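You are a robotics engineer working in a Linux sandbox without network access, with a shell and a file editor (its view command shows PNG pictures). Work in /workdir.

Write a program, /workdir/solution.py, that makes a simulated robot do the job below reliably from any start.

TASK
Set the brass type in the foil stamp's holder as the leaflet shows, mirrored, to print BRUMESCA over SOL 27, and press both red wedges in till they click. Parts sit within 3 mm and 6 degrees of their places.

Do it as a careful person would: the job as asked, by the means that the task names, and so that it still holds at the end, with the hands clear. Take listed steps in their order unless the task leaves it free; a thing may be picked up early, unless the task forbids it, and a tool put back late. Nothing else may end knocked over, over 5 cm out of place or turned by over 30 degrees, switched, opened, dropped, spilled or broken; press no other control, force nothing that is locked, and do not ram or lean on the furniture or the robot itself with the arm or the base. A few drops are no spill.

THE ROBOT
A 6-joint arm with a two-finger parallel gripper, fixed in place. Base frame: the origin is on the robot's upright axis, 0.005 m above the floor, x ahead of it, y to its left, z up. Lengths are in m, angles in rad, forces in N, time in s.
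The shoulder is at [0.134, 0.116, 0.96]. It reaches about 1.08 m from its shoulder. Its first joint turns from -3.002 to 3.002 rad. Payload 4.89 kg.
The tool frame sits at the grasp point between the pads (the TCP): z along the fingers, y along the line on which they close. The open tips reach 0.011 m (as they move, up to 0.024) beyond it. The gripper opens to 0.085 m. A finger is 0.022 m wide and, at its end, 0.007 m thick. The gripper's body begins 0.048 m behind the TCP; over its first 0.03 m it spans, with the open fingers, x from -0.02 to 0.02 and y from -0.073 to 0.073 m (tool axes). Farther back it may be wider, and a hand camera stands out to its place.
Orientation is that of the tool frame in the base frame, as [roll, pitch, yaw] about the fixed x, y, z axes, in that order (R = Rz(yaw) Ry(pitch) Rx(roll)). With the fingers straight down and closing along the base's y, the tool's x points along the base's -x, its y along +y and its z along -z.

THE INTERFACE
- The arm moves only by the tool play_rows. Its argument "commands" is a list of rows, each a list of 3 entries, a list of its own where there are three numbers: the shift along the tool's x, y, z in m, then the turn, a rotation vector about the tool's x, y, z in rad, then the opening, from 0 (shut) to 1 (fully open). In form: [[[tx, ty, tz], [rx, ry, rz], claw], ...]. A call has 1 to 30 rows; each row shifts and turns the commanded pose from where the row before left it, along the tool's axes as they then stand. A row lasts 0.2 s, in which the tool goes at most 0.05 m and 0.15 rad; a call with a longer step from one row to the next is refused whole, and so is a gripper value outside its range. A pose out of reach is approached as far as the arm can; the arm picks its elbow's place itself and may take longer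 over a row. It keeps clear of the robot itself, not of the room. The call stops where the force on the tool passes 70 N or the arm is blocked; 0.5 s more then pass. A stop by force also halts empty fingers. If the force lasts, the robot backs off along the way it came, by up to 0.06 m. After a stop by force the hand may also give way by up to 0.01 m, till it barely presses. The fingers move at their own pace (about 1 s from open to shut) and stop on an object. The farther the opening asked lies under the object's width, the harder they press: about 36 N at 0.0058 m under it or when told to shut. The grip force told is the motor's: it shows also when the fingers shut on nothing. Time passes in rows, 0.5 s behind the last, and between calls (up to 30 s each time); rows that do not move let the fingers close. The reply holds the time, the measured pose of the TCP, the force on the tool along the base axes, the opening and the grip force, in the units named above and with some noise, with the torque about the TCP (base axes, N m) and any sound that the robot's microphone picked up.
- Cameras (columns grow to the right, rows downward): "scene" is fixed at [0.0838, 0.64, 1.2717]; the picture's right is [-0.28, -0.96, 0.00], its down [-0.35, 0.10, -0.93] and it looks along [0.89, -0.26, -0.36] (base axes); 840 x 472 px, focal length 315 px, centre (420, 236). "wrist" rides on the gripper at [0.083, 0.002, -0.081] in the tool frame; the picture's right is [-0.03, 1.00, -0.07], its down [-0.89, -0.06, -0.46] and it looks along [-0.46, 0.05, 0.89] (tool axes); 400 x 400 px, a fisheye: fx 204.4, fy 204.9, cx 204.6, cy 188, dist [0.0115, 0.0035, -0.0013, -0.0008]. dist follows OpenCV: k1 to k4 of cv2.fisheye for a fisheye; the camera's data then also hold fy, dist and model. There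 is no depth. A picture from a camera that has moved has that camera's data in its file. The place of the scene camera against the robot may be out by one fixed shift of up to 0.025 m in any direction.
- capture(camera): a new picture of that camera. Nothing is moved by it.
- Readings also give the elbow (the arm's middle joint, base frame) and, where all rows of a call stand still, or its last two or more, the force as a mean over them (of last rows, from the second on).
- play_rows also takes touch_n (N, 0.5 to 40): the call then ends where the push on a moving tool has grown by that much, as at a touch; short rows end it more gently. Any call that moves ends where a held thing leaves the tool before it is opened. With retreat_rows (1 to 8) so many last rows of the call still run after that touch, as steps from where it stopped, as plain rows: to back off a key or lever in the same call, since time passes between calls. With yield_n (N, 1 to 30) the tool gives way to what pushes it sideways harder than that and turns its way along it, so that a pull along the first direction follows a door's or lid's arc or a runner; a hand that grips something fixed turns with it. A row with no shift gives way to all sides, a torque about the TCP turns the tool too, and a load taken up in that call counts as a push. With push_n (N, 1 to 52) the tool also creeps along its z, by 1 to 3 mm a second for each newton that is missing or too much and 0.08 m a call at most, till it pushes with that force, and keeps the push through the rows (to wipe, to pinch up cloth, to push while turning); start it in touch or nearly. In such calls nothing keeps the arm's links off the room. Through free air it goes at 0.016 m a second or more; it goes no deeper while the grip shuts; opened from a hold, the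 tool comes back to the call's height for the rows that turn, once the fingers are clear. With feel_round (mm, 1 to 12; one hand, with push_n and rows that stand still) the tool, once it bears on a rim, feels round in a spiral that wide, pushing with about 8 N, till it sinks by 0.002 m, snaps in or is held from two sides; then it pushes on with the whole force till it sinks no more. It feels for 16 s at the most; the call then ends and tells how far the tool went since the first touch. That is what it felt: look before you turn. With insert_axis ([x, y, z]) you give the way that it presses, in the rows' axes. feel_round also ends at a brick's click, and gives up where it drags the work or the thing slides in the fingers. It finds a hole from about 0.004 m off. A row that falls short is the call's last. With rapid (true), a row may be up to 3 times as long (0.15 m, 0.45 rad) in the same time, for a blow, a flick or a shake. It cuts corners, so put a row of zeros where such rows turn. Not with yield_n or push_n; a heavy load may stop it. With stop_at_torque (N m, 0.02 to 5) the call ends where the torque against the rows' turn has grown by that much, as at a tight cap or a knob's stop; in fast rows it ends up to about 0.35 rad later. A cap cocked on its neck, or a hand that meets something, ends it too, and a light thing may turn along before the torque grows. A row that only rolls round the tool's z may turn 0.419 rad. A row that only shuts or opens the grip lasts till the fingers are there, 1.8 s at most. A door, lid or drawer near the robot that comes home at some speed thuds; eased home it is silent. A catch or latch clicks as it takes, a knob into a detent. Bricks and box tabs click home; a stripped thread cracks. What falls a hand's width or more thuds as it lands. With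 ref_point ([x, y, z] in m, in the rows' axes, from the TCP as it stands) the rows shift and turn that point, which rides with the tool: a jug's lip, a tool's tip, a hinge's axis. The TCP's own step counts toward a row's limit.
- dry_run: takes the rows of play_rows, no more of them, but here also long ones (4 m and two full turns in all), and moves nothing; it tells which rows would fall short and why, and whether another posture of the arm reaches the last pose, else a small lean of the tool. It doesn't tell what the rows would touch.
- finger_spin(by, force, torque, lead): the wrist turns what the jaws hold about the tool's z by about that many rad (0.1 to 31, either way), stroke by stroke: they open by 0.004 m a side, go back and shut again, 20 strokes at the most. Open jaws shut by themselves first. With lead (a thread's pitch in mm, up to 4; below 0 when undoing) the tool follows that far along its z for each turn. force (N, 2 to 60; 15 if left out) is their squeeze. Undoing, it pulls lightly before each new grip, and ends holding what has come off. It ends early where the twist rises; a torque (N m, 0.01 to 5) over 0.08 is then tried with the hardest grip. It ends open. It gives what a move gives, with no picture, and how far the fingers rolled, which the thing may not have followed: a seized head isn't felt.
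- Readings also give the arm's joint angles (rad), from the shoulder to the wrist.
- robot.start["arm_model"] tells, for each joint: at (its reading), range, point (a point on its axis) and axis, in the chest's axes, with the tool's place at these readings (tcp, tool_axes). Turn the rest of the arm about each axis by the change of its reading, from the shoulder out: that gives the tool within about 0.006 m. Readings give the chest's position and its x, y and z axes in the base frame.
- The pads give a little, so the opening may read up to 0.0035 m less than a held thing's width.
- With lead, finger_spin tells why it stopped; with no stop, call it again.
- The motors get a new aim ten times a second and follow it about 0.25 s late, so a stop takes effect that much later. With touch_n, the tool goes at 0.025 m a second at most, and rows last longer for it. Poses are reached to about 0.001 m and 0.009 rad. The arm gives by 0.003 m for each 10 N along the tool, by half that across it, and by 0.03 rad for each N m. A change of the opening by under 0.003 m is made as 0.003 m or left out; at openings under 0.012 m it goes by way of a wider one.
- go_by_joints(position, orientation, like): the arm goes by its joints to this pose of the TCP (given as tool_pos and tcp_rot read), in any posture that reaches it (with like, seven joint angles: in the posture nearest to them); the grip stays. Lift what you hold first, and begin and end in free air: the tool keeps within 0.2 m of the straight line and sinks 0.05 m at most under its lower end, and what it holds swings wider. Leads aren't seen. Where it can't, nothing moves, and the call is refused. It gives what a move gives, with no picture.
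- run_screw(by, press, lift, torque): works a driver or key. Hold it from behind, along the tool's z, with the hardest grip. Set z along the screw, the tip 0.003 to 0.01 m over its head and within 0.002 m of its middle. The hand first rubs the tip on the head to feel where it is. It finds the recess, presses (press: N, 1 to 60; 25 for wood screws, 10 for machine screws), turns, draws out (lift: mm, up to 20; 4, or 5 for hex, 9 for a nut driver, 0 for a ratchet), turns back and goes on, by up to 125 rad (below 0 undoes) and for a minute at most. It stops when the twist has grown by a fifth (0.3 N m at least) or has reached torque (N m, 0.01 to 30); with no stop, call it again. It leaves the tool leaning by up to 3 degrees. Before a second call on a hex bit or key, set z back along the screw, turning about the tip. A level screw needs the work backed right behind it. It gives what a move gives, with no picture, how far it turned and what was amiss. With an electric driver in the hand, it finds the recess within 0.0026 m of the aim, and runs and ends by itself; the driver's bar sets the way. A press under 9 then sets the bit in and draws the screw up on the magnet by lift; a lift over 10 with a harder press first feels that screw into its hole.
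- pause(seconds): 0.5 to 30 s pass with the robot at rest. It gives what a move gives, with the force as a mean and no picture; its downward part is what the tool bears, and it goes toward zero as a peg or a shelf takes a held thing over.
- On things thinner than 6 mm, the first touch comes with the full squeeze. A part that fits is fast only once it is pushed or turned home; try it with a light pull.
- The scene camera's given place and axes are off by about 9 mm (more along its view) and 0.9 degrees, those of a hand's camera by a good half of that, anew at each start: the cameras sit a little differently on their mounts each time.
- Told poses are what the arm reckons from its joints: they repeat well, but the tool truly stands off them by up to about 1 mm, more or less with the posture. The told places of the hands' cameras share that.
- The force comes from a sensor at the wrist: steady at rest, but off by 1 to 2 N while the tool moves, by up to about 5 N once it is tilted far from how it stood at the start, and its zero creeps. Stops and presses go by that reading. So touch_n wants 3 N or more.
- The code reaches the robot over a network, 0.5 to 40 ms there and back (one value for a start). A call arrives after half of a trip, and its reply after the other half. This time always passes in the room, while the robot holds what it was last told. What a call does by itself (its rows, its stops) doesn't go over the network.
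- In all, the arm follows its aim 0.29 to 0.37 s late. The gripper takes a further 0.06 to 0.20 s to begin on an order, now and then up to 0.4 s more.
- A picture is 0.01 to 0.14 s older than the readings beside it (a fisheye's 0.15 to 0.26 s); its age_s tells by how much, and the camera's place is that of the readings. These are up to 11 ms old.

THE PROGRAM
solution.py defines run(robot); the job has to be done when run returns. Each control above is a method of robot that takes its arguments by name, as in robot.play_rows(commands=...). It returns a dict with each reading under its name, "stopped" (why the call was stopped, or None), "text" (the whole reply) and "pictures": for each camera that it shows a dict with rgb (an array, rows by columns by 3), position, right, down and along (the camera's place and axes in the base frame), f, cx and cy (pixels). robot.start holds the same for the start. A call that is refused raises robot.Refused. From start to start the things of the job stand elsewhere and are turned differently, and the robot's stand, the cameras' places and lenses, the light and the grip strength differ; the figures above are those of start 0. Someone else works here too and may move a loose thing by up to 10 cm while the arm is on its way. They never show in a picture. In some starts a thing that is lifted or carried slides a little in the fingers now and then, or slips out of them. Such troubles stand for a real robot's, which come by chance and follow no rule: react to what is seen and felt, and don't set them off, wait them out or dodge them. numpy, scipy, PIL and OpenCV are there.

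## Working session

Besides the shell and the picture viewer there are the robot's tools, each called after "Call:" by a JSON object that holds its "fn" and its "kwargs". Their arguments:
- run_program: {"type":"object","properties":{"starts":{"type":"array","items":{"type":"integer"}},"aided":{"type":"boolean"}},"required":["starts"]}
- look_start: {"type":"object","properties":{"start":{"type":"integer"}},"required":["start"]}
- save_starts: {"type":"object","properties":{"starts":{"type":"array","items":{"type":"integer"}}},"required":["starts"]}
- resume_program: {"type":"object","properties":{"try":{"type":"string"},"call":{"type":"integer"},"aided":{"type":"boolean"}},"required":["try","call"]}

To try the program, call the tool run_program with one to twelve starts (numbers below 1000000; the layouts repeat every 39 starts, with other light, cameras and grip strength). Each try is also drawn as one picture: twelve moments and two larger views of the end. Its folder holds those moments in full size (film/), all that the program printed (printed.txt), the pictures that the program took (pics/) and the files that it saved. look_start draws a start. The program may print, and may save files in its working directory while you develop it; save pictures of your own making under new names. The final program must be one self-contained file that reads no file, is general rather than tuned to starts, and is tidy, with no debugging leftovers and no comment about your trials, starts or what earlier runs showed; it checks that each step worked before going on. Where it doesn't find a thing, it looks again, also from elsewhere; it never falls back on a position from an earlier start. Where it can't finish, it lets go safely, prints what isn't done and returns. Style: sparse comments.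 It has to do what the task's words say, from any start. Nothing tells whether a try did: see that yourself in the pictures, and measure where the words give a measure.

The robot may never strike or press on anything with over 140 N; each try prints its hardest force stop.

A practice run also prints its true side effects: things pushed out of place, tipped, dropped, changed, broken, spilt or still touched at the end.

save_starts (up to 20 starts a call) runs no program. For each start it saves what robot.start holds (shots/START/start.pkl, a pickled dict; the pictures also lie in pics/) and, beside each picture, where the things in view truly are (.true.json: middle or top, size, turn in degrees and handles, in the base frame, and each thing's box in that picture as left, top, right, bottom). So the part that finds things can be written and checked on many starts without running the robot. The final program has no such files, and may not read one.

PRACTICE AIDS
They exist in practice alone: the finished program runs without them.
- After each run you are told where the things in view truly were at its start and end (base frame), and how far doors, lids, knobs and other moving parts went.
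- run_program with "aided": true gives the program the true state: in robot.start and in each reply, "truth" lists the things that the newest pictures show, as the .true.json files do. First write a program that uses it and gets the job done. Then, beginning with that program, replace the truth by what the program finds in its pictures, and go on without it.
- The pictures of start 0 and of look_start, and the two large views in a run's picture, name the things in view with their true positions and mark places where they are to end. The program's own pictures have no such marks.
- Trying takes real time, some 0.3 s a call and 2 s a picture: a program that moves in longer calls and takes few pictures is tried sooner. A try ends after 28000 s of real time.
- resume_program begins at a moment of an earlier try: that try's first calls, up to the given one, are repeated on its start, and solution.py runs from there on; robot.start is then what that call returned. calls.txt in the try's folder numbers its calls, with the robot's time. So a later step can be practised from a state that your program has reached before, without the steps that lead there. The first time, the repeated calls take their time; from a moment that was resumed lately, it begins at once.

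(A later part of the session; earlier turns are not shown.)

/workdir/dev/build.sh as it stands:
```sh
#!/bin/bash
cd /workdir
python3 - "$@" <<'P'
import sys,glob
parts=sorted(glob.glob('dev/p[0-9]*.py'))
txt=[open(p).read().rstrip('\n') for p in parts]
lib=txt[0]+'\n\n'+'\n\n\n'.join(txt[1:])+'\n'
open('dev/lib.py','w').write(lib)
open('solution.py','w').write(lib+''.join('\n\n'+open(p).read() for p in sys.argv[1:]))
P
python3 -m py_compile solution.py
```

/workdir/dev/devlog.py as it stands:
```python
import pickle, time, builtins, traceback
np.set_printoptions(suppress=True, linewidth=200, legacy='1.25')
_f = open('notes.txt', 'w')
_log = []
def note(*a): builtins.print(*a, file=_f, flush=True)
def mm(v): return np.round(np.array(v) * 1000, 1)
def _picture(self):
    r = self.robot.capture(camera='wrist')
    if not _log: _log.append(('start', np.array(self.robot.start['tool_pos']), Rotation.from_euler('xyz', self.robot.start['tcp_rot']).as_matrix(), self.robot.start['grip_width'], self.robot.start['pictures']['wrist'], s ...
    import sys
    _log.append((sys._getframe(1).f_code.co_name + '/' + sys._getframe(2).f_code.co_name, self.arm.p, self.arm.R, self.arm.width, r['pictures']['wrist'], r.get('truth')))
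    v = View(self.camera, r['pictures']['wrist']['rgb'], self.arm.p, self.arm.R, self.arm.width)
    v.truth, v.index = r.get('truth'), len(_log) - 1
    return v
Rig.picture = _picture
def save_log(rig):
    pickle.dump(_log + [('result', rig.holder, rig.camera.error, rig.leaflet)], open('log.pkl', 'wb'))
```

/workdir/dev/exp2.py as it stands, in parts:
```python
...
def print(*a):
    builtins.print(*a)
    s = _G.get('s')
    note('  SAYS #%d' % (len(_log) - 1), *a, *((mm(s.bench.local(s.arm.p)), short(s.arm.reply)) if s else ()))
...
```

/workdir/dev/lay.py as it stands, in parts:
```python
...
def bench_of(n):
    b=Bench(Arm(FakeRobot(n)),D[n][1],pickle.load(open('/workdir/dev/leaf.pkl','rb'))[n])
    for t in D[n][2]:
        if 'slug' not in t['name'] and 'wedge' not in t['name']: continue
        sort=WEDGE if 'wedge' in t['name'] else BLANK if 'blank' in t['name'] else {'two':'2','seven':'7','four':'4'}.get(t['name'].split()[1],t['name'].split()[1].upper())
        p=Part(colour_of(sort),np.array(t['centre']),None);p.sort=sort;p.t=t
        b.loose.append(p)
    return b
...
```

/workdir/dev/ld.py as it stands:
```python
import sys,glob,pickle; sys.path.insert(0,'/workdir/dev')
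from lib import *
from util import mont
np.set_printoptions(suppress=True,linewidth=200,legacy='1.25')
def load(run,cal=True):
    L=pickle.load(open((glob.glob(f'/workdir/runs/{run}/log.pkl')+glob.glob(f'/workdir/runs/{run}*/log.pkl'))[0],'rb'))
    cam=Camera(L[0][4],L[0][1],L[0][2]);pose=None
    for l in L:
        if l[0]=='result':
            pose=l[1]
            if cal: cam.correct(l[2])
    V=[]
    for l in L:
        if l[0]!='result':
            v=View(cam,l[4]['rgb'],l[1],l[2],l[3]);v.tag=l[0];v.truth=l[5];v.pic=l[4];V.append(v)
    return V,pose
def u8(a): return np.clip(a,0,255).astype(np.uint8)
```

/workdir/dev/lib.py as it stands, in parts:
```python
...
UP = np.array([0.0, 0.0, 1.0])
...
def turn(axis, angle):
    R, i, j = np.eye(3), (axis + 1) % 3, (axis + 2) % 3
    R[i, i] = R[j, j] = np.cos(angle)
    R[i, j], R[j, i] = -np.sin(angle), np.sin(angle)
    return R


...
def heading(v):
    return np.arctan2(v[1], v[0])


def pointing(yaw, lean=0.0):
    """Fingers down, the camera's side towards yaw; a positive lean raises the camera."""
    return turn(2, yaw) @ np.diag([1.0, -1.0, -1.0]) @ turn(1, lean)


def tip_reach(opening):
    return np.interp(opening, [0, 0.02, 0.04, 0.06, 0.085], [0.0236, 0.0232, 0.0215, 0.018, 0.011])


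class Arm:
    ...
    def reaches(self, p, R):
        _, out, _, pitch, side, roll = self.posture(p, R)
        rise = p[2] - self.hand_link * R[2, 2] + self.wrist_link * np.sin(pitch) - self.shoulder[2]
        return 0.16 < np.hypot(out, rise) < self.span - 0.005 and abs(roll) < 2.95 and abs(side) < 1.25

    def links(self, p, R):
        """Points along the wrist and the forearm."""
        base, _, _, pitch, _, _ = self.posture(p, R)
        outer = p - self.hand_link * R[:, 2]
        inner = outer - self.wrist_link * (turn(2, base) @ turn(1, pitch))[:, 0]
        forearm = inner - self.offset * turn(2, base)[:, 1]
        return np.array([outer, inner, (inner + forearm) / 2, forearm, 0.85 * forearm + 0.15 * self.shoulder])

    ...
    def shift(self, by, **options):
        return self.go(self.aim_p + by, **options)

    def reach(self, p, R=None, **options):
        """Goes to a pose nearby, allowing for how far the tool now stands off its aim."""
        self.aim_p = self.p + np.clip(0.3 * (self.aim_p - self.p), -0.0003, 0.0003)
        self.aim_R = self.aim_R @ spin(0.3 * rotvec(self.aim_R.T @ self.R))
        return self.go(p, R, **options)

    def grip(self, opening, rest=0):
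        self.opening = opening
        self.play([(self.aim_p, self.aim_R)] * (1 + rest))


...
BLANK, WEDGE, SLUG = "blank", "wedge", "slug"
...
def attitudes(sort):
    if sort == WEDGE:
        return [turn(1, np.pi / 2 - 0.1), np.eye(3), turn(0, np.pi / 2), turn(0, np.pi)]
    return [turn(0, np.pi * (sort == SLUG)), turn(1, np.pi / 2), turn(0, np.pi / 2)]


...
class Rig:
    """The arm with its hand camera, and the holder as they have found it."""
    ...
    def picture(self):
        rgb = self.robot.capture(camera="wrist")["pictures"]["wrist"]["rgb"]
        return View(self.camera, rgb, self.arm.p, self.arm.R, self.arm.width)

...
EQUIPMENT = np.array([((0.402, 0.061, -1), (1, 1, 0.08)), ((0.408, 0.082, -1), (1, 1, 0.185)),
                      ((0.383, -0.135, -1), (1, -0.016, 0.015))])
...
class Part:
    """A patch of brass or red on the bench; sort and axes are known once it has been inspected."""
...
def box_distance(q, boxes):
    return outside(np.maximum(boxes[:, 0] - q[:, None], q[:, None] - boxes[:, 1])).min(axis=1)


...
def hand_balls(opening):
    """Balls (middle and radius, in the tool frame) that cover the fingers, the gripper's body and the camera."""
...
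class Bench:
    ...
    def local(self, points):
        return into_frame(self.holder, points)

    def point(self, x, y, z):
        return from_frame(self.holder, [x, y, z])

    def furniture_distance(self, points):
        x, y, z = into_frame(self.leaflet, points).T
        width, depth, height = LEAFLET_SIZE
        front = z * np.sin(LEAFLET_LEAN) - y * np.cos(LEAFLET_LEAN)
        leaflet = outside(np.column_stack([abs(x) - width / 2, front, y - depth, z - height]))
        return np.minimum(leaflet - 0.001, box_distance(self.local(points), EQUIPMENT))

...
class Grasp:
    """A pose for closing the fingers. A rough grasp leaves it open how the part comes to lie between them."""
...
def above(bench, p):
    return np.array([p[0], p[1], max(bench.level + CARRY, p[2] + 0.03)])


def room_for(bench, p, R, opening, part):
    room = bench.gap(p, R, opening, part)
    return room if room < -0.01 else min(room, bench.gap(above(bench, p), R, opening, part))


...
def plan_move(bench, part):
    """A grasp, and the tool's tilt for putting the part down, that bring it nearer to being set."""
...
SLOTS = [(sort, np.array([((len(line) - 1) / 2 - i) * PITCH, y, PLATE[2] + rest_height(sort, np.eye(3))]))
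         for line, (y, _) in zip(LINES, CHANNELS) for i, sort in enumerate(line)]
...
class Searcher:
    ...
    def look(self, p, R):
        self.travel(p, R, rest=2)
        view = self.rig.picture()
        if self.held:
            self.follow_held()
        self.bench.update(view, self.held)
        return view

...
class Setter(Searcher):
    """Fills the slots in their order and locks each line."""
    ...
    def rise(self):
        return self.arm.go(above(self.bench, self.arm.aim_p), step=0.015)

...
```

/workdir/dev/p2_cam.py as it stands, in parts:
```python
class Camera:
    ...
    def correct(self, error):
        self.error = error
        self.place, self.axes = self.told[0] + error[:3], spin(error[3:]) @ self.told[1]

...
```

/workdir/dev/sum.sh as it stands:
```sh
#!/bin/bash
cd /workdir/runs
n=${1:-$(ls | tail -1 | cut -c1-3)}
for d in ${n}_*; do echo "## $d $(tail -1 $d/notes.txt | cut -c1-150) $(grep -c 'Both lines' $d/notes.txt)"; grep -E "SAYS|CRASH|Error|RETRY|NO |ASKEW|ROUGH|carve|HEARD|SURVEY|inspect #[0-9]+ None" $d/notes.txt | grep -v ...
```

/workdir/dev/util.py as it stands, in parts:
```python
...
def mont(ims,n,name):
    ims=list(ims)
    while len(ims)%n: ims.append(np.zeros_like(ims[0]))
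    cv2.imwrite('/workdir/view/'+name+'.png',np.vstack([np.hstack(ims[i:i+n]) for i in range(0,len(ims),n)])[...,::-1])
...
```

```bash
cd /workdir; dev/sum.sh 018 14 170; grep -v '^$' runs/018_start16/prof.txt | sed 's#/[^ ]*/##' | cut -c1-110 | head -50
```

```text
## 018_start16 END maxrss 448312 1
  SURVEY #86 (0.04, 0.19) 6
  SAYS #98 7: the arm was stopped on its way [156.   44.3  85.5] 633.3 f[0.0, 0.0, -0.8] w0.0112 stopped in row 5: the held thing left the tool; the commanded pose is 
## 018_start9 END maxrss 547216 0
  SAYS #18 B: the arm was stopped on its way [54.9 28.2 84.1] 77.4 f[0.5, 0.4, 0.3] w0.0132 stopped in row 5: the held thing left the tool; the commanded pose is 
    carve #24 brass 9.7 [49.1 24.  30.5] [1, 2, 2]
  inspect #24 slug ASKEW [49.1 24.  30.5] [0. 0. 1.] [('letter b slug', [-0.2, -2.3, 4.3], 54)] 18
  take [ 0.69  0.65  0.79 -0.    0.    2.01] ROUGH skew 0.0 w 23.0 18.8 room 6.4 grip 35.8
  SAYS #52 C: the arm was stopped on its way [-41.2  28.1  84. ] 306.9 f[0.0, 0.8, 1.0] w0.0132 stopped in row 11: the held thing left the tool; the commanded pose is
    carve #59 brass 10.2 [-43.7  30.6  29. ] [1, 2, 2]
  inspect #59 slug ASKEW [-43.7  30.6  29. ] [0. 0. 1.] [('letter c slug', [-0.6, 1.2, 3.8], 103)] 13
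  take [ 0.79  0.61  0.79 -0.    0.   -1.39] ROUGH skew 0.0 w 23.0 21.3 room 4.1 grip 36.0
  take [ 0.45  0.8   0.76 -0.43  0.95 -2.29] ROUGH skew 0.58 w 20.0 38.9 room 0.0 grip 0.0
  SAYS #122 wedge: the fingers did not close on it squarely [256.4 179.7  26. ] 750.6 f[1.7, 0.6, -1.0] w0.0389 
  take [ 0.45  0.79  0.76 -0.61  0.98 -2.27] ROUGH skew 0.58 w 20.0 38.9 room -3.3 grip 0.1
  SAYS #127 wedge: the fingers did not close on it squarely [254.5 181.   24.2] 780.5 f[2.1, 0.6, -1.3] w0.0389 
  SAYS #131 wedge: the hand cannot get at it [184.   54.9  67.7] 794.5 f[1.4, 1.0, 1.1] w0.0389 
  SAYS #135 wedge: the hand cannot get at it [183.4  54.8  67.9] 810.4 f[1.4, 0.8, 0.8] w0.0389 
         12344659 function calls (12236574 primitive calls) in 55.572 seconds
   Ordered by: cumulative time
   List reduced from 701 to 45 due to restriction <45>
   ncalls  tottime  percall  cumtime  percall filename:lineno(function)
        1    0.000    0.000   55.572   55.572 solution.py:1637(run)
        1    0.000    0.000   55.535   55.535 solution.py:1555(run)
   559/80    0.011    0.000   48.302    0.604 solution.py:1597(g)
        1    0.001    0.001   46.207   46.207 solution.py:1515(work)
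       22    0.001    0.000   43.381    1.972 solution.py:1476(fill_slot)
      118    0.004    0.000   28.115    0.238 solution.py:1148(look)
       22    0.001    0.000   23.177    1.054 solution.py:1272(find)
       74    0.092    0.001   22.937    0.310 solution.py:1156(look_at)
      123    0.025    0.000   20.691    0.168 solution.py:978(update)
       22    0.001    0.000   18.297    0.832 solution.py:1192(inspect)
  490/246    0.011    0.000   14.707    0.060 functools.py:1009(__get__)
     1151    0.009    0.000   14.407    0.013 solution.py:979(gone)
      122    0.277    0.002   14.274    0.117 solution.py:258(solids)
       41    0.001    0.000   13.011    0.317 solution.py:1169(look_down)
        6    0.003    0.001    9.810    1.635 solution.py:1226(read_shape)
     1478    0.640    0.000    9.444    0.006 solution.py:296(solve)
      122    0.083    0.001    7.274    0.060 solution.py:250(depths)
      109    0.617    0.006    6.381    0.059 solution.py:586(read_face)
32332/28780    0.049    0.000    6.143    0.000 {built-in method builtins.any}
       16    0.000    0.000    6.070    0.379 solution.py:1418(confirm)
       32    0.000    0.000    6.070    0.190 solution.py:1420(<genexpr>)
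      604    1.262    0.002    5.951    0.010 solution.py:938(patches)
      123    1.349    0.011    5.900    0.048 solution.py:222(tones)
   226752    5.845    0.000    5.845    0.000 {method 'reduce' of 'numpy.ufunc' objects}
       22    0.002    0.000    5.805    0.264 solution.py:1318(take)
       32    0.001    0.000    5.764    0.180 solution.py:1217(side_views)
      123    1.339    0.011    5.536    0.045 solution.py:237(masks)
      201    5.169    0.026    5.525    0.027 solution.py:198(clear_of_hand)
      127    0.008    0.000    5.371    0.042 solution.py:1582(_picture)
       17    0.002    0.000    5.369    0.316 solution.py:1376(insert)
      465    0.027    0.000    5.189    0.011 solution.py:568(fit_face)
        1    0.001    0.001    4.931    4.931 solution.py:734(locate)
       32    0.001    0.000    4.801    0.150 solution.py:1419(<genexpr>)
    49947    0.054    0.000    4.576    0.000 {method 'max' of 'numpy.ndarray' objects}
    49947    0.040    0.000    4.522    0.000 _methods.py:41(_amax)
      127    0.011    0.000    4.286    0.034 solution.py:210(__init__)
      246    0.429    0.002    4.148    0.017 solution.py:239(grown)
      388    0.014    0.000    4.109    0.011 solution.py:650(fit_solid)
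        5    0.000    0.000    4.019    0.804 solution.py:1456(move)
       49    0.002    0.000    3.958    0.081 solution.py:1400(sits)
    13020    0.060    0.000    3.759    0.000 solution.py:582(<lambda>)
      120    0.004    0.000    3.698    0.031 solution.py:1140(travel)
140733/137546    0.057    0.000    3.685    0.000 {built-in method builtins.max}
    13950    0.092    0.000    3.615    0.000 solution.py:573(sample)
        2    0.000    0.000    3.603    1.802 solution.py:1172(survey)
```

```bash
cd /workdir && grep -n -A45 "== 15 wedge" runs/018_start9/notes.txt | cut -c1-190 | head -40; cat > /tmp/a.py <<'E'
from lay import *
V,pose=load('018_start9')
ims=[]
for i in range(118,130):
    im=u8(V[i].rgb).copy();cv2.putText(im,f'{i} {V[i].tag}',(4,14),0,0.45,(255,0,0));ims.append(im)
mont(ims,4,'a')
E
./py /tmp/a.py
```

```text
88:== 15 wedge 719.0
89-  inspect #121 wedge  [251.6 208.6   6.9] [-1.   0.   0.1] [('locking wedge', [0.6, 0.2, -1.3], 84)] 3
90-    track #122 [-1.5 -0.4  0. ]
91-  take [ 0.45  0.8   0.76 -0.43  0.95 -2.29] ROUGH skew 0.58 w 20.0 38.9 room 0.0 grip 0.0
92-  SAYS #122 wedge: the fingers did not close on it squarely [256.4 179.7  26. ] 750.6 f[1.7, 0.6, -1.0] w0.0389 
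93:== 15 wedge 755.7
94-  inspect #126 wedge  [249.2 211.8   6.9] [-1.   0.   0.1] [('locking wedge', [2.6, 0.6, -1.3], 84)] 3
95-    track #127 [-3.1 -0.5  0. ]
96-  take [ 0.45  0.79  0.76 -0.61  0.98 -2.27] ROUGH skew 0.58 w 20.0 38.9 room -3.3 grip 0.1
97-  SAYS #127 wedge: the fingers did not close on it squarely [254.5 181.   24.2] 780.5 f[2.1, 0.6, -1.3] w0.0389 
98:== 15 wedge 786.0
99-  inspect #131 wedge  [246.3 213.7   6.9] [-1.   0.   0.1] [('locking wedge', [-0.0, -0.2, -1.3], 84)] 3
100-  SAYS #131 wedge: the hand cannot get at it [184.   54.9  67.7] 794.5 f[1.4, 1.0, 1.1] w0.0389 
101:== 15 wedge 801.9
102-  inspect #135 wedge  [246.  213.9   6.9] [-1.   0.   0.1] [('locking wedge', [-0.3, 0.1, -1.3], 84)] 3
103-  SAYS #135 wedge: the hand cannot get at it [183.4  54.8  67.9] 810.4 f[1.4, 0.8, 0.8] w0.0389 
104:== 15 wedge 817.5
105-  inspect #139 wedge  [246.4 214.    6.9] [-1.   0.   0.1] [('locking wedge', [0.1, 0.1, -1.3], 84)] 3
106-  SAYS #139 wedge: the hand cannot get at it [181.2  55.8  68.1] 825.9 f[0.9, 0.7, 0.9] w0.0389 
107:== 15 wedge 833.0
108-  inspect #143 wedge  [246.  213.9   6.9] [-1.   0.   0.1] [('locking wedge', [-0.3, 0.0, -1.3], 84)] 3
109-  SAYS #143 wedge: the hand cannot get at it [181.7  55.   68.3] 841.4 f[0.8, 0.9, 0.3] w0.0389 
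110:== 15 wedge 848.2
111-  inspect #147 wedge  [246.8 214.1   6.9] [-1.   0.   0.1] [('locking wedge', [0.5, 0.2, -1.3], 84)] 3
112-  SAYS #147 wedge: the hand cannot get at it [180.2  56.   68.6] 856.6 f[0.8, 0.5, 1.1] w0.0389 
113:== 15 wedge 863.6
114-  SURVEY #154 (0.04, 0.19) 3
115-  inspect #157 wedge  [247.  214.    6.9] [-1.   0.   0.1] [('locking wedge', [0.7, 0.0, -1.3], 84)] 3
116-  SAYS #157 wedge: the hand cannot get at it [178.2  56.7  68.5] 890.5 f[1.1, 0.6, 1.4] w0.0389 
117:== 15 wedge 897.8
118-  SURVEY #164 (0.04, 0.19) 3
119-  inspect #167 wedge  [247.4 214.3   6.9] [-1.   0.   0.1] [('locking wedge', [1.2, 0.3, -1.3], 84)] 3
120-    track #168 [-1.8 -0.7  0. ]
121-  take [ 0.45  0.8   0.76 -0.59  1.   -2.24] ROUGH skew 0.58 w 20.0 38.9 room -4.0 grip 0.1
122-  SAYS #168 wedge: the fingers did not close on it squarely [254.1 185.1  23.4] 941.0 f[2.2, 1.0, -0.6] w0.0389 
123:== 15 wedge 946.6
124-  SURVEY #175 (0.04, 0.19) 3
125-  SURVEY #181 (-0.06, 0.18) 3
126-  inspect #184 wedge  [244.4 218.1   6.9] [-1.   0.   0.1] [('locking wedge', [-0.4, 0.4, -1.3], 84)] 3
127-  SAYS #184 wedge: the hand cannot get at it [187.7  57.5  67.3] 989.9 f[0.8, 0.6, 1.3] w0.0389 
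```

View /workdir/view/a.png

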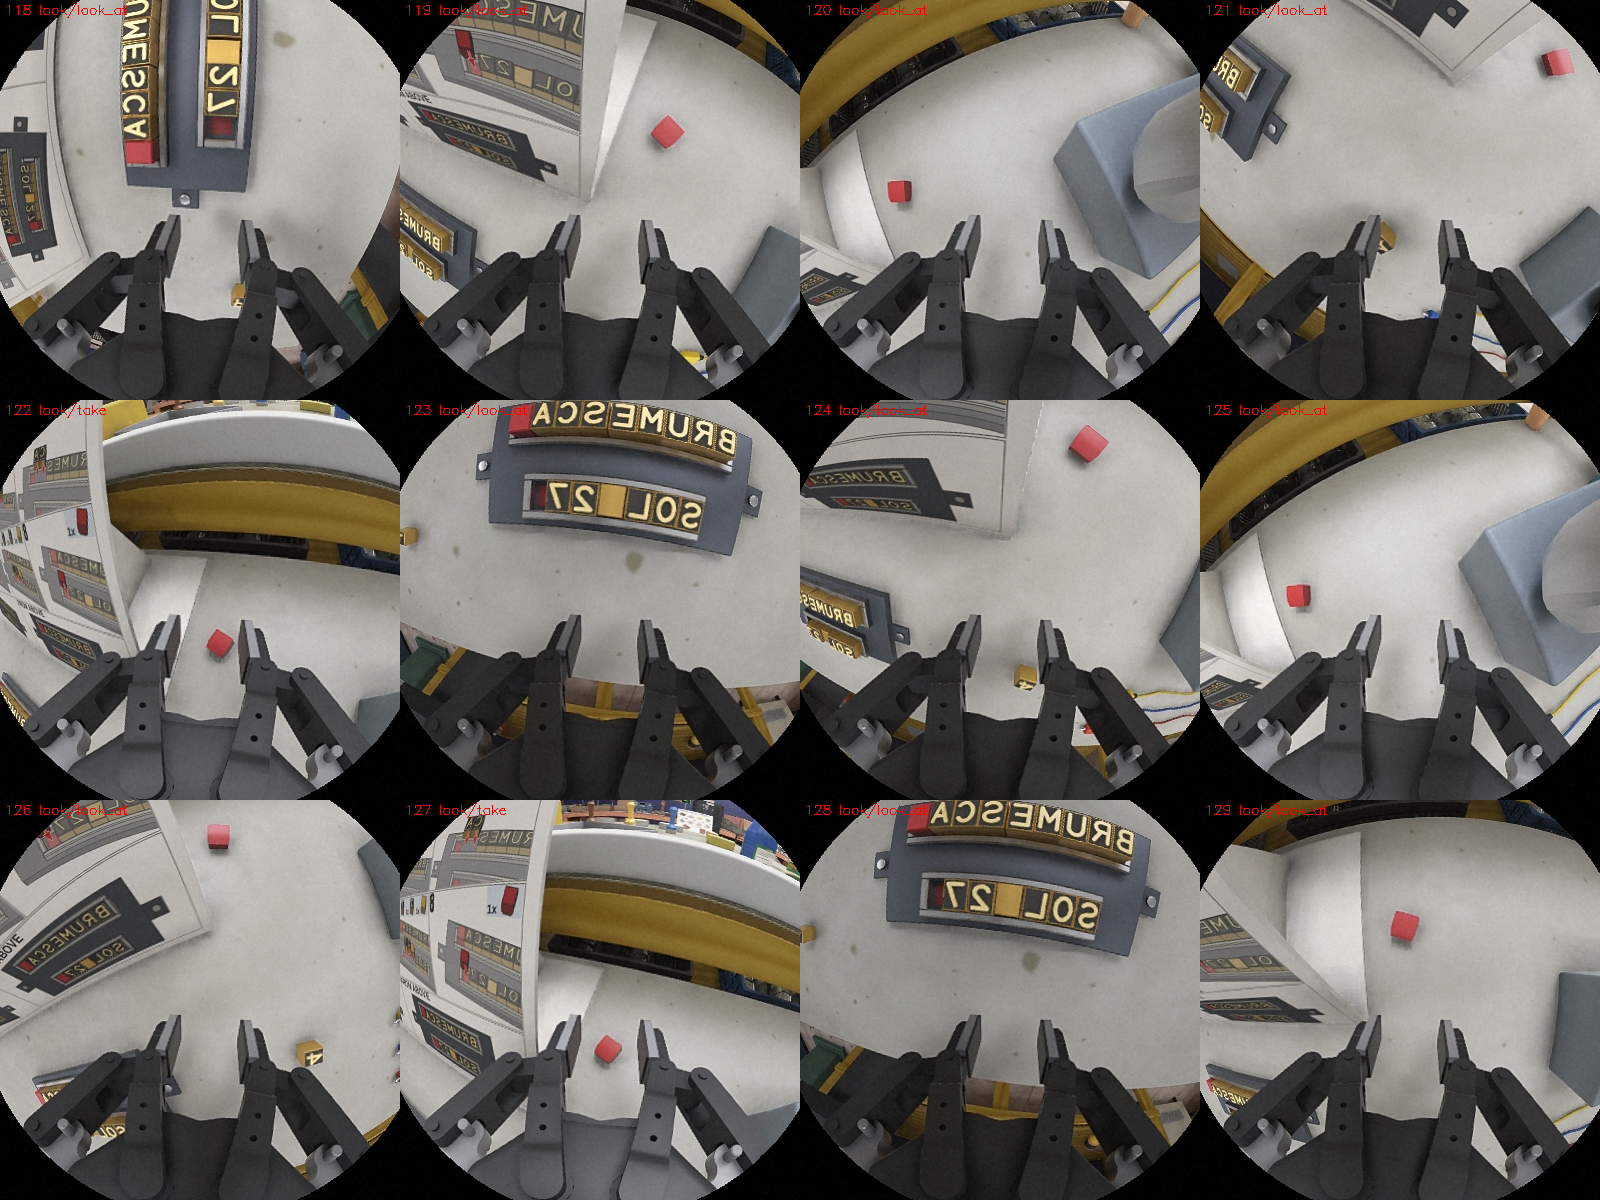

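```bash
cd /workdir && cat > /tmp/a.py <<'E'
from lay import *
b=bench_of(9);a=b.arm
print(a.shoulder,b.local(a.shoulder),a.span,a.wrist_link,a.hand_link,a.offset)
b.loose=[]
part=Part('red',b.point(0.2516,0.2086,0.0069),None);part.sort=WEDGE;part.R=turn(2,np.pi)@attitudes(WEDGE)[0];b.loose=[part]
print(norm((part.p-a.shoulder)[:2]))
g,R=plan_move(b,part);tip=g.p+tip_reach(0.02)*g.R[:,2];print((tip-part.p)@turn(2,heading(g.R[:,2])),heading(g.R[:,2])-b.holder[3],g.R[2])
def why(p,R,opening):
    if not a.reaches(p,R): return ' reach '
    balls=hand_balls(round(opening,3));links=a.links(p,R)
    pts=np.vstack([p+balls[:,:3]@R.T,links]);q=b.local(pts);r=np.append(balls[:,3],[0.06]*5)
    eq=box_distance(q,EQUIPMENT)
    M=np.array([np.where(r>0,q[:,2],1),b.furniture_distance(pts)+1e-6,eq])-r
    k,i=np.unravel_index(M.argmin(),M.shape)
    return '%4d%s%-2s'%(M.min()*1000,'BLE'[k],i if i<4 else 'f' if i<len(balls) else 'w%d'%(i-len(balls)))
leans=(-0.58,-0.3,0,0.3,0.5,0.65,0.8,0.9,1,1.1,1.2)
print(leans)
for yaw in range(0,360,10):
    y=b.holder[3]+np.radians(yaw);row=[]
    for lean in leans:
        g=Grasp(part.p*[1,1,0]+[0,0,b.level]+turn(2,y)@[0.004*np.sin(lean),0,max(0.008,0.0035+0.011*abs(np.sin(lean)))],pointing(y,lean),0.02,0.3)
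        row.append(why(g.p,g.R,g.opening))
    if any('reach' not in r for r in row): print('%3d'%yaw,*row)
E
./py /tmp/a.py
```

```text
[0.0599 0.     0.9599] [-0.36652043 -0.61255625  0.22210037] 0.8170026152887492 0.10006957999999998 0.24197832 0.13401092999999997
1.0277988321623481
[ 0.00007195 -0.          0.00579414] 1.8025084989845523 [ 0.82934098 -0.16918235 -0.53251372]
(-0.58, -0.3, 0, 0.3, 0.5, 0.65, 0.8, 0.9, 1, 1.1, 1.2)
 20  reach   reach   reach   reach   reach   -51Lf   -60Lf   -66Lf   -70Lf   -74Lf   -77Lf 
 30  reach   reach   reach   reach   reach   -55Lf   -61Lf   -62Lf   reach   reach   reach 
 60  reach   reach   reach   reach   -33Lf   -36Lf   -35Lf   -35Lf   reach   reach   reach 
 70  reach   reach   reach   reach   -30Lf   -29Lf   -28Lf   -29Lf   -30Lf   -31Lf   -41Bw1
 80  reach   reach   reach   reach   reach   -23Lf   -22Lf   -23Lf   -22Lf   -23Lf   -38Bw1
 90  reach   reach   reach   reach   reach   -15Lf   -15Lf   -15Lf   -15Lf   -15Lf   -32Bw1
100  reach   reach   reach   reach   reach   reach    -7Lf    -7Lf    -6Lf    -5Lf   reach 
210  -51Lf   reach   reach   reach   reach   reach   reach   reach   reach   reach   reach 
220  -48Lf   reach   reach   reach   reach   reach   reach   reach   reach   reach   reach 
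230  -42Lf   reach   reach   reach   reach   reach   reach   reach   reach   reach   reach 
240  -36Lf   reach   reach   reach   reach   reach   reach   reach   reach   reach   reach 
250  -28Lf   reach   reach   reach   reach   reach   reach   reach   reach   reach   reach 
260  -24Lf   reach   reach   reach   reach   reach   reach   reach   reach   reach   reach 
```

```bash
cd /workdir && cat dev/exp4.py | head -40; awk '$0 ~ / 7[12][0-9]\./' runs/018_start9/calls.txt | head -12
```

```text
def run(robot):
    rig = Rig(robot)
    try:
        rig.measure_holder()
        note('holder', rig.holder.round(4), rig.camera.error.round(4), len(_log))
        s = Setter(rig)
        s.survey(-0.07, 0.22)
        note('n', len(s.bench.loose))
        for x in (-0.33, 0.31):
            v = s.look_at(s.bench.point(x, 0.17, 0), s.bench.axes @ [0, -0.1, 0.2])
            note('side', v is not None, len(s.bench.loose))
        note('DONE', rig.arm.reply['time_s'], len(_log))
    except Exception:
        note('FAILED', traceback.format_exc())
    finally:
        save_log(rig)
410 712.7 s play_rows
411 713.6 s play_rows
412 714.8 s play_rows
413 716.2 s play_rows
414 717.5 s play_rows
415 719.0 s play_rows
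416 719.0 s capture
417 726.1 s play_rows
418 727.9 s play_rows
419 727.9 s capture
```

```bash
cd /workdir && ./py - <<'E'
import pickle
L=pickle.load(open('runs/018_start9/log.pkl','rb'))[-1]
open('dev/state.py','w').write(f'''def restore(robot):
    rig = Rig(robot)
    rig.holder, rig.leaflet = np.array({L[1].tolist()}), np.array({L[3].tolist()})
    rig.camera.correct(np.array({L[2].tolist()}))
    return rig
''')
E
cat dev/exp3.py | head -30
cat > dev/exp5.py <<'E'
def run(robot):
    robot.start = {**robot.start, **robot.capture(camera='wrist')}
    rig = restore(robot)
    try:
        s = Setter(rig); b, arm = s.bench, s.arm
        b.set = [Part('brass', b.point(*pl), None) for _, pl in SLOTS[:15]]
        for q, (so, _) in zip(b.set, SLOTS): q.sort, q.R = so, b.axes
        part = Part('red', b.point(0.2516, 0.2086, 0.0069), None); b.loose = [part]
        top = part.p + 0.007 * UP
        opts = []
        balls = hand_balls(0.0); tips = balls[balls[:, 2] > tip_reach(0) - 1e-6, :3]
        for yaw, lean, roll in product(np.arange(36) * np.pi / 18, (0.3, 0.5, 0.65, 0.8), (np.pi / 2, -np.pi / 2)):
            R = pointing(yaw, lean) @ turn(2, roll)
            p = top - R @ [0, -0.007 * np.sign(R[2, 1]), tip_reach(0)]
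            opts.append((min(room_for(b, p, R, 0, part), 0.01) - 0.001 * lean, yaw, lean, roll, p, R))
        o = max(opts, key=lambda o: o[0]); note(o[:4]); p, R = o[4:]
        arm.grip(0.0)
        def tr(v): note([(mm(b.local(np.array(t['centre']))), t['yaw'], t['tilt']) for t in v.truth if 'wedge' in t['name']])
        tr(s.look(above(b, p), R))
        note(arm.force)
        note(arm.reach(p - 0.005 * UP, R, step=0.002, touch_n=4), arm.force, mm(arm.p - p))
        for i in range(4):
            note(arm.shift(b.axes @ [0.005, -0.015, 0], step=0.003), arm.force, mm(arm.p - p))
            tr(rig.picture())
        s.rise(); tr(rig.picture())
    except Exception:
        note('FAILED', traceback.format_exc())
    finally:
        save_log(rig)
E
dev/build.sh dev/devlog.py dev/state.py dev/exp5.py
```

```text
def run(robot):
    def st(tag, r): builtins.print(tag, r['tool_pos'], r['tcp_rot'], [l for l in r['text'].split('\n') if not l.startswith(('chest', 'elbow', 'tool_pos', 'grip', 'tcp', 'mom', 'time', 'force', 'mean'))])
    st('start', robot.start)
    z = [[0, 0, 0], [0, 0, 0], 0.47]
    st('rest', robot.play_rows(commands=[z] * 4))
    st('far', robot.play_rows(commands=[[[0, 0, -0.05], [0, 0, 0], 0.47]] * 22))
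    st('rest', robot.play_rows(commands=[z] * 4))
    st('back', robot.play_rows(commands=[[[0, 0, 0.05], [0, 0, 0], 0.47]] * 2))
```

Call:
{"fn": "resume_program", "kwargs": {"try": "018_start9", "call": 416, "aided": true}}

```text
start 9: the program ran to its end; ended at 724 s after 4 calls; force stops 0; side effects: none; picture: runs/019_start9/film.png
truly, at the start (base frame, m): letter b slug middle [0.58, 0.474, 0.75], turned 4.0 degrees; letter r slug middle [0.111, 0.575, 0.75], turned 24.0 degrees; letter u slug middle [0.479, 0.485, 0.75], turned 114.0 degrees; letter m slug middle [0.17, 0.732, 0.75], turned -8.0 degrees; letter e slug middle [0.614, 0.441, 0.75], turned 166.0 degrees; letter s slug middle [0.518, 0.386, 0.75], turned 91.0 degrees; letter c slug middle [0.273, 0.614, 0.75], turned 69.0 degrees; letter a slug middle [0.514, 0.444, 0.75], turned 104.0 degrees; letter s slug middle [0.796, 0.417, 0.75], turned 127.0 degrees; letter o slug middle [0.491, 0.662, 0.75], turned 83.0 degrees; letter l slug middle [0.443, 0.448, 0.75], turned -19.0 degrees; blank slug middle [0.368, 0.522, 0.747], turned -15.0 degrees; figure two slug middle [0.69, 0.404, 0.75], turned 105.0 degrees; figure seven slug middle [0.656, 0.436, 0.75], turned -97.0 degrees; locking wedge middle [0.359, 0.444, 0.746], turned 46.0 degrees; letter p slug middle [0.26, 0.528, 0.75], turned 74.0 degrees
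truly, at the end (base frame, m): letter b slug middle [0.567, 0.582, 0.762], turned -7.0 degrees; letter r slug middle [0.551, 0.584, 0.762], turned -7.0 degrees; letter u slug middle [0.535, 0.586, 0.762], turned -7.0 degrees; letter m slug middle [0.52, 0.588, 0.762], turned -7.0 degrees; letter e slug middle [0.503, 0.589, 0.762], turned -7.0 degrees; letter s slug middle [0.487, 0.592, 0.762], turned 173.0 degrees; letter c slug middle [0.471, 0.593, 0.762], turned -7.0 degrees; letter a slug middle [0.455, 0.595, 0.762], turned -7.0 degrees; letter s slug middle [0.545, 0.53, 0.762], turned -7.0 degrees; letter o slug middle [0.529, 0.532, 0.762], turned 173.0 degrees; letter l slug middle [0.513, 0.534, 0.762], turned -7.0 degrees; blank slug middle [0.497, 0.536, 0.759], turned -7.0 degrees; figure two slug middle [0.481, 0.537, 0.762], turned -7.0 degrees; figure seven slug middle [0.465, 0.54, 0.762], turned -7.0 degrees; locking wedge middle [0.438, 0.597, 0.76], turned 173.0 degrees; locking wedge middle [0.773, 0.74, 0.746], turned -120.0 degrees
```

```bash
cd /workdir && cat runs/019*/notes.txt
```

```text
(0.0092, 1.3962634015954636, 0.8, 1.5707963267948966)
FAILED Traceback (most recent call last):
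  File "solution.py", line 1620, in run
    tr(s.look(above(b, p), R))
       ~~~~~~^^^^^^^^^^^^^^^^
  File "solution.py", line 1153, in look
    self.bench.update(view, self.held)
    ~~~~~~~~~~~~~~~~~^^^^^^^^^^^^^^^^^
  File "solution.py", line 992, in update
    elif twins[0].sort is None and coarseness(view, p) < 1.1 * coarseness(twins[0].view, p):
                                                               ~~~~~~~~~~^^^^^^^^^^^^^^^^^^
  File "solution.py", line 802, in coarseness
    d = view.eye - p
        ^^^^^^^^
AttributeError: 'NoneType' object has no attribute 'eye'
```

```bash
cd /workdir && sed -i 's/b.loose = \[part\]/b.loose = [part]; part.sort, part.R = WEDGE, b.axes/' dev/exp5.py && dev/build.sh dev/devlog.py dev/state.py dev/exp5.py
```

```text
(no output)
```

Call:
{"fn": "resume_program", "kwargs": {"try": "018_start9", "call": 416, "aided": true}}

```text
start 9: the program ran to its end; ended at 740 s after 15 calls; force stops 0; side effects: none; picture: runs/020_start9/film.png
truly, at the start (base frame, m): letter b slug middle [0.58, 0.474, 0.75], turned 4.0 degrees; letter r slug middle [0.111, 0.575, 0.75], turned 24.0 degrees; letter u slug middle [0.479, 0.485, 0.75], turned 114.0 degrees; letter m slug middle [0.17, 0.732, 0.75], turned -8.0 degrees; letter e slug middle [0.614, 0.441, 0.75], turned 166.0 degrees; letter s slug middle [0.518, 0.386, 0.75], turned 91.0 degrees; letter c slug middle [0.273, 0.614, 0.75], turned 69.0 degrees; letter a slug middle [0.514, 0.444, 0.75], turned 104.0 degrees; letter s slug middle [0.796, 0.417, 0.75], turned 127.0 degrees; letter o slug middle [0.491, 0.662, 0.75], turned 83.0 degrees; letter l slug middle [0.443, 0.448, 0.75], turned -19.0 degrees; blank slug middle [0.368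, 0.522, 0.747], turned -15.0 degrees; figure two slug middle [0.69, 0.404, 0.75], turned 105.0 degrees; figure seven slug middle [0.656, 0.436, 0.75], turned -97.0 degrees; locking wedge middle [0.359, 0.444, 0.746], turned 46.0 degrees; letter p slug middle [0.26, 0.528, 0.75], turned 74.0 degrees
truly, at the end (base frame, m): letter b slug middle [0.567, 0.582, 0.762], turned -7.0 degrees; letter r slug middle [0.551, 0.584, 0.762], turned -7.0 degrees; letter u slug middle [0.535, 0.586, 0.762], turned -7.0 degrees; letter m slug middle [0.52, 0.588, 0.762], turned -7.0 degrees; letter e slug middle [0.503, 0.589, 0.762], turned -7.0 degrees; letter s slug middle [0.487, 0.592, 0.762], turned 173.0 degrees; letter c slug middle [0.471, 0.593, 0.762], turned -7.0 degrees; letter a slug middle [0.455, 0.595, 0.762], turned -7.0 degrees; letter s slug middle [0.545, 0.53, 0.762], turned -7.0 degrees; letter o slug middle [0.529, 0.532, 0.762], turned 173.0 degrees; letter l slug middle [0.513, 0.534, 0.762], turned -7.0 degrees; blank slug middle [0.497, 0.536, 0.759], turned -7.0 degrees; figure two slug middle [0.481, 0.537, 0.762], turned -7.0 degrees; figure seven slug middle [0.465, 0.54, 0.762], turned -7.0 degrees; locking wedge middle [0.438, 0.597, 0.76], turned 173.0 degrees; locking wedge middle [0.773, 0.739, 0.746], turned -120.0 degrees
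```

```bash
cd /workdir && cat runs/020*/notes.txt
```

```text
(0.0092, 1.3962634015954636, 0.8, 1.5707963267948966)
[(array([251. , 208.4,   8.2]), -120.0, 84)]
[ 1.1  0.7 -0.4]
True [1.3 1.  0.2] [-0.8  0.7  0.4]
False [ 0.6  1.3 -0.3] [  2.  -14.8   0.1]
[(array([251.1, 207.4,   8.2]), -120.0, 84)]
False [ 0.8  0.7 -0.3] [  5.3 -30.6   0.6]
[(array([251.1, 207.4,   8.2]), -120.0, 84)]
False [ 1.5  1.3 -0.2] [  8.4 -46.5   0.5]
[(array([251.1, 207.4,   8.2]), -120.0, 84)]
False [ 1.1  1.2 -0.6] [ 12.1 -62.2   1.7]
[(array([251.1, 207.4,   8.2]), -120.0, 84)]
[(array([251.1, 207.4,   8.2]), -120.0, 84)]
```

```bash
cd /workdir && sed -i 's/^        for i in range(4):/        note(arm.shift(-0.0018 * UP, rest=2), arm.force)\n&/' dev/exp5.py && dev/build.sh dev/devlog.py dev/state.py dev/exp5.py
```

```text
(no output)
```

Call:
{"fn": "resume_program", "kwargs": {"try": "018_start9", "call": 416, "aided": true}}

```text
start 9: the program ran to its end; ended at 741 s after 16 calls; force stops 0; side effects: none; picture: runs/021_start9/film.png
truly, at the start (base frame, m): letter b slug middle [0.58, 0.474, 0.75], turned 4.0 degrees; letter r slug middle [0.111, 0.575, 0.75], turned 24.0 degrees; letter u slug middle [0.479, 0.485, 0.75], turned 114.0 degrees; letter m slug middle [0.17, 0.732, 0.75], turned -8.0 degrees; letter e slug middle [0.614, 0.441, 0.75], turned 166.0 degrees; letter s slug middle [0.518, 0.386, 0.75], turned 91.0 degrees; letter c slug middle [0.273, 0.614, 0.75], turned 69.0 degrees; letter a slug middle [0.514, 0.444, 0.75], turned 104.0 degrees; letter s slug middle [0.796, 0.417, 0.75], turned 127.0 degrees; letter o slug middle [0.491, 0.662, 0.75], turned 83.0 degrees; letter l slug middle [0.443, 0.448, 0.75], turned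 -19.0 degrees; blank slug middle [0.368, 0.522, 0.747], turned -15.0 degrees; figure two slug middle [0.69, 0.404, 0.75], turned 105.0 degrees; figure seven slug middle [0.656, 0.436, 0.75], turned -97.0 degrees; locking wedge middle [0.359, 0.444, 0.746], turned 46.0 degrees; letter p slug middle [0.26, 0.528, 0.75], turned 74.0 degrees
truly, at the end (base frame, m): letter b slug middle [0.567, 0.582, 0.762], turned -7.0 degrees; letter r slug middle [0.551, 0.584, 0.762], turned -7.0 degrees; letter u slug middle [0.535, 0.586, 0.762], turned -7.0 degrees; letter m slug middle [0.52, 0.588, 0.762], turned -7.0 degrees; letter e slug middle [0.503, 0.589, 0.762], turned -7.0 degrees; letter s slug middle [0.487, 0.592, 0.762], turned 173.0 degrees; letter c slug middle [0.471, 0.593, 0.762], turned -7.0 degrees; letter a slug middle [0.455, 0.595, 0.762], turned -7.0 degrees; letter s slug middle [0.545, 0.53, 0.762], turned -7.0 degrees; letter o slug middle [0.529, 0.532, 0.762], turned 173.0 degrees; letter l slug middle [0.513, 0.534, 0.762], turned -7.0 degrees; blank slug middle [0.497, 0.536, 0.759], turned -7.0 degrees; figure two slug middle [0.481, 0.537, 0.762], turned -7.0 degrees; figure seven slug middle [0.465, 0.54, 0.762], turned -7.0 degrees; locking wedge middle [0.438, 0.597, 0.76], turned 173.0 degrees; locking wedge middle [0.786, 0.677, 0.746], turned -120.0 degrees
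```

```bash
cd /workdir && cat runs/021*/notes.txt
```

```text
(0.0092, 1.3962634015954636, 0.8, 1.5707963267948966)
[(array([251. , 208.4,   8.2]), -120.0, 84)]
[ 1.1  0.7 -0.4]
True [1.3 1.  0.2] [-0.8  0.7  0.4]
False [1.4 1.1 2.5]
False [0.9 2.9 3.8] [  1.9 -14.5   0.5]
[(array([255.7, 193.8,   8.2]), -99.0, 84)]
False [0.1 2.9 3.1] [  5.1 -30.1   0.8]
[(array([260.5, 179.3,   8.2]), -98.0, 84)]
False [0.2 3.  2.5] [  8.3 -45.6   0.7]
[(array([265.3, 163.8,   8.2]), -99.0, 84)]
False [1.1 2.5 2.8] [ 12.2 -62.    0.6]
[(array([271.2, 148.4,   8.2]), -100.0, 84)]
[(array([271.3, 147.4,   8.2]), -120.0, 84)]
```

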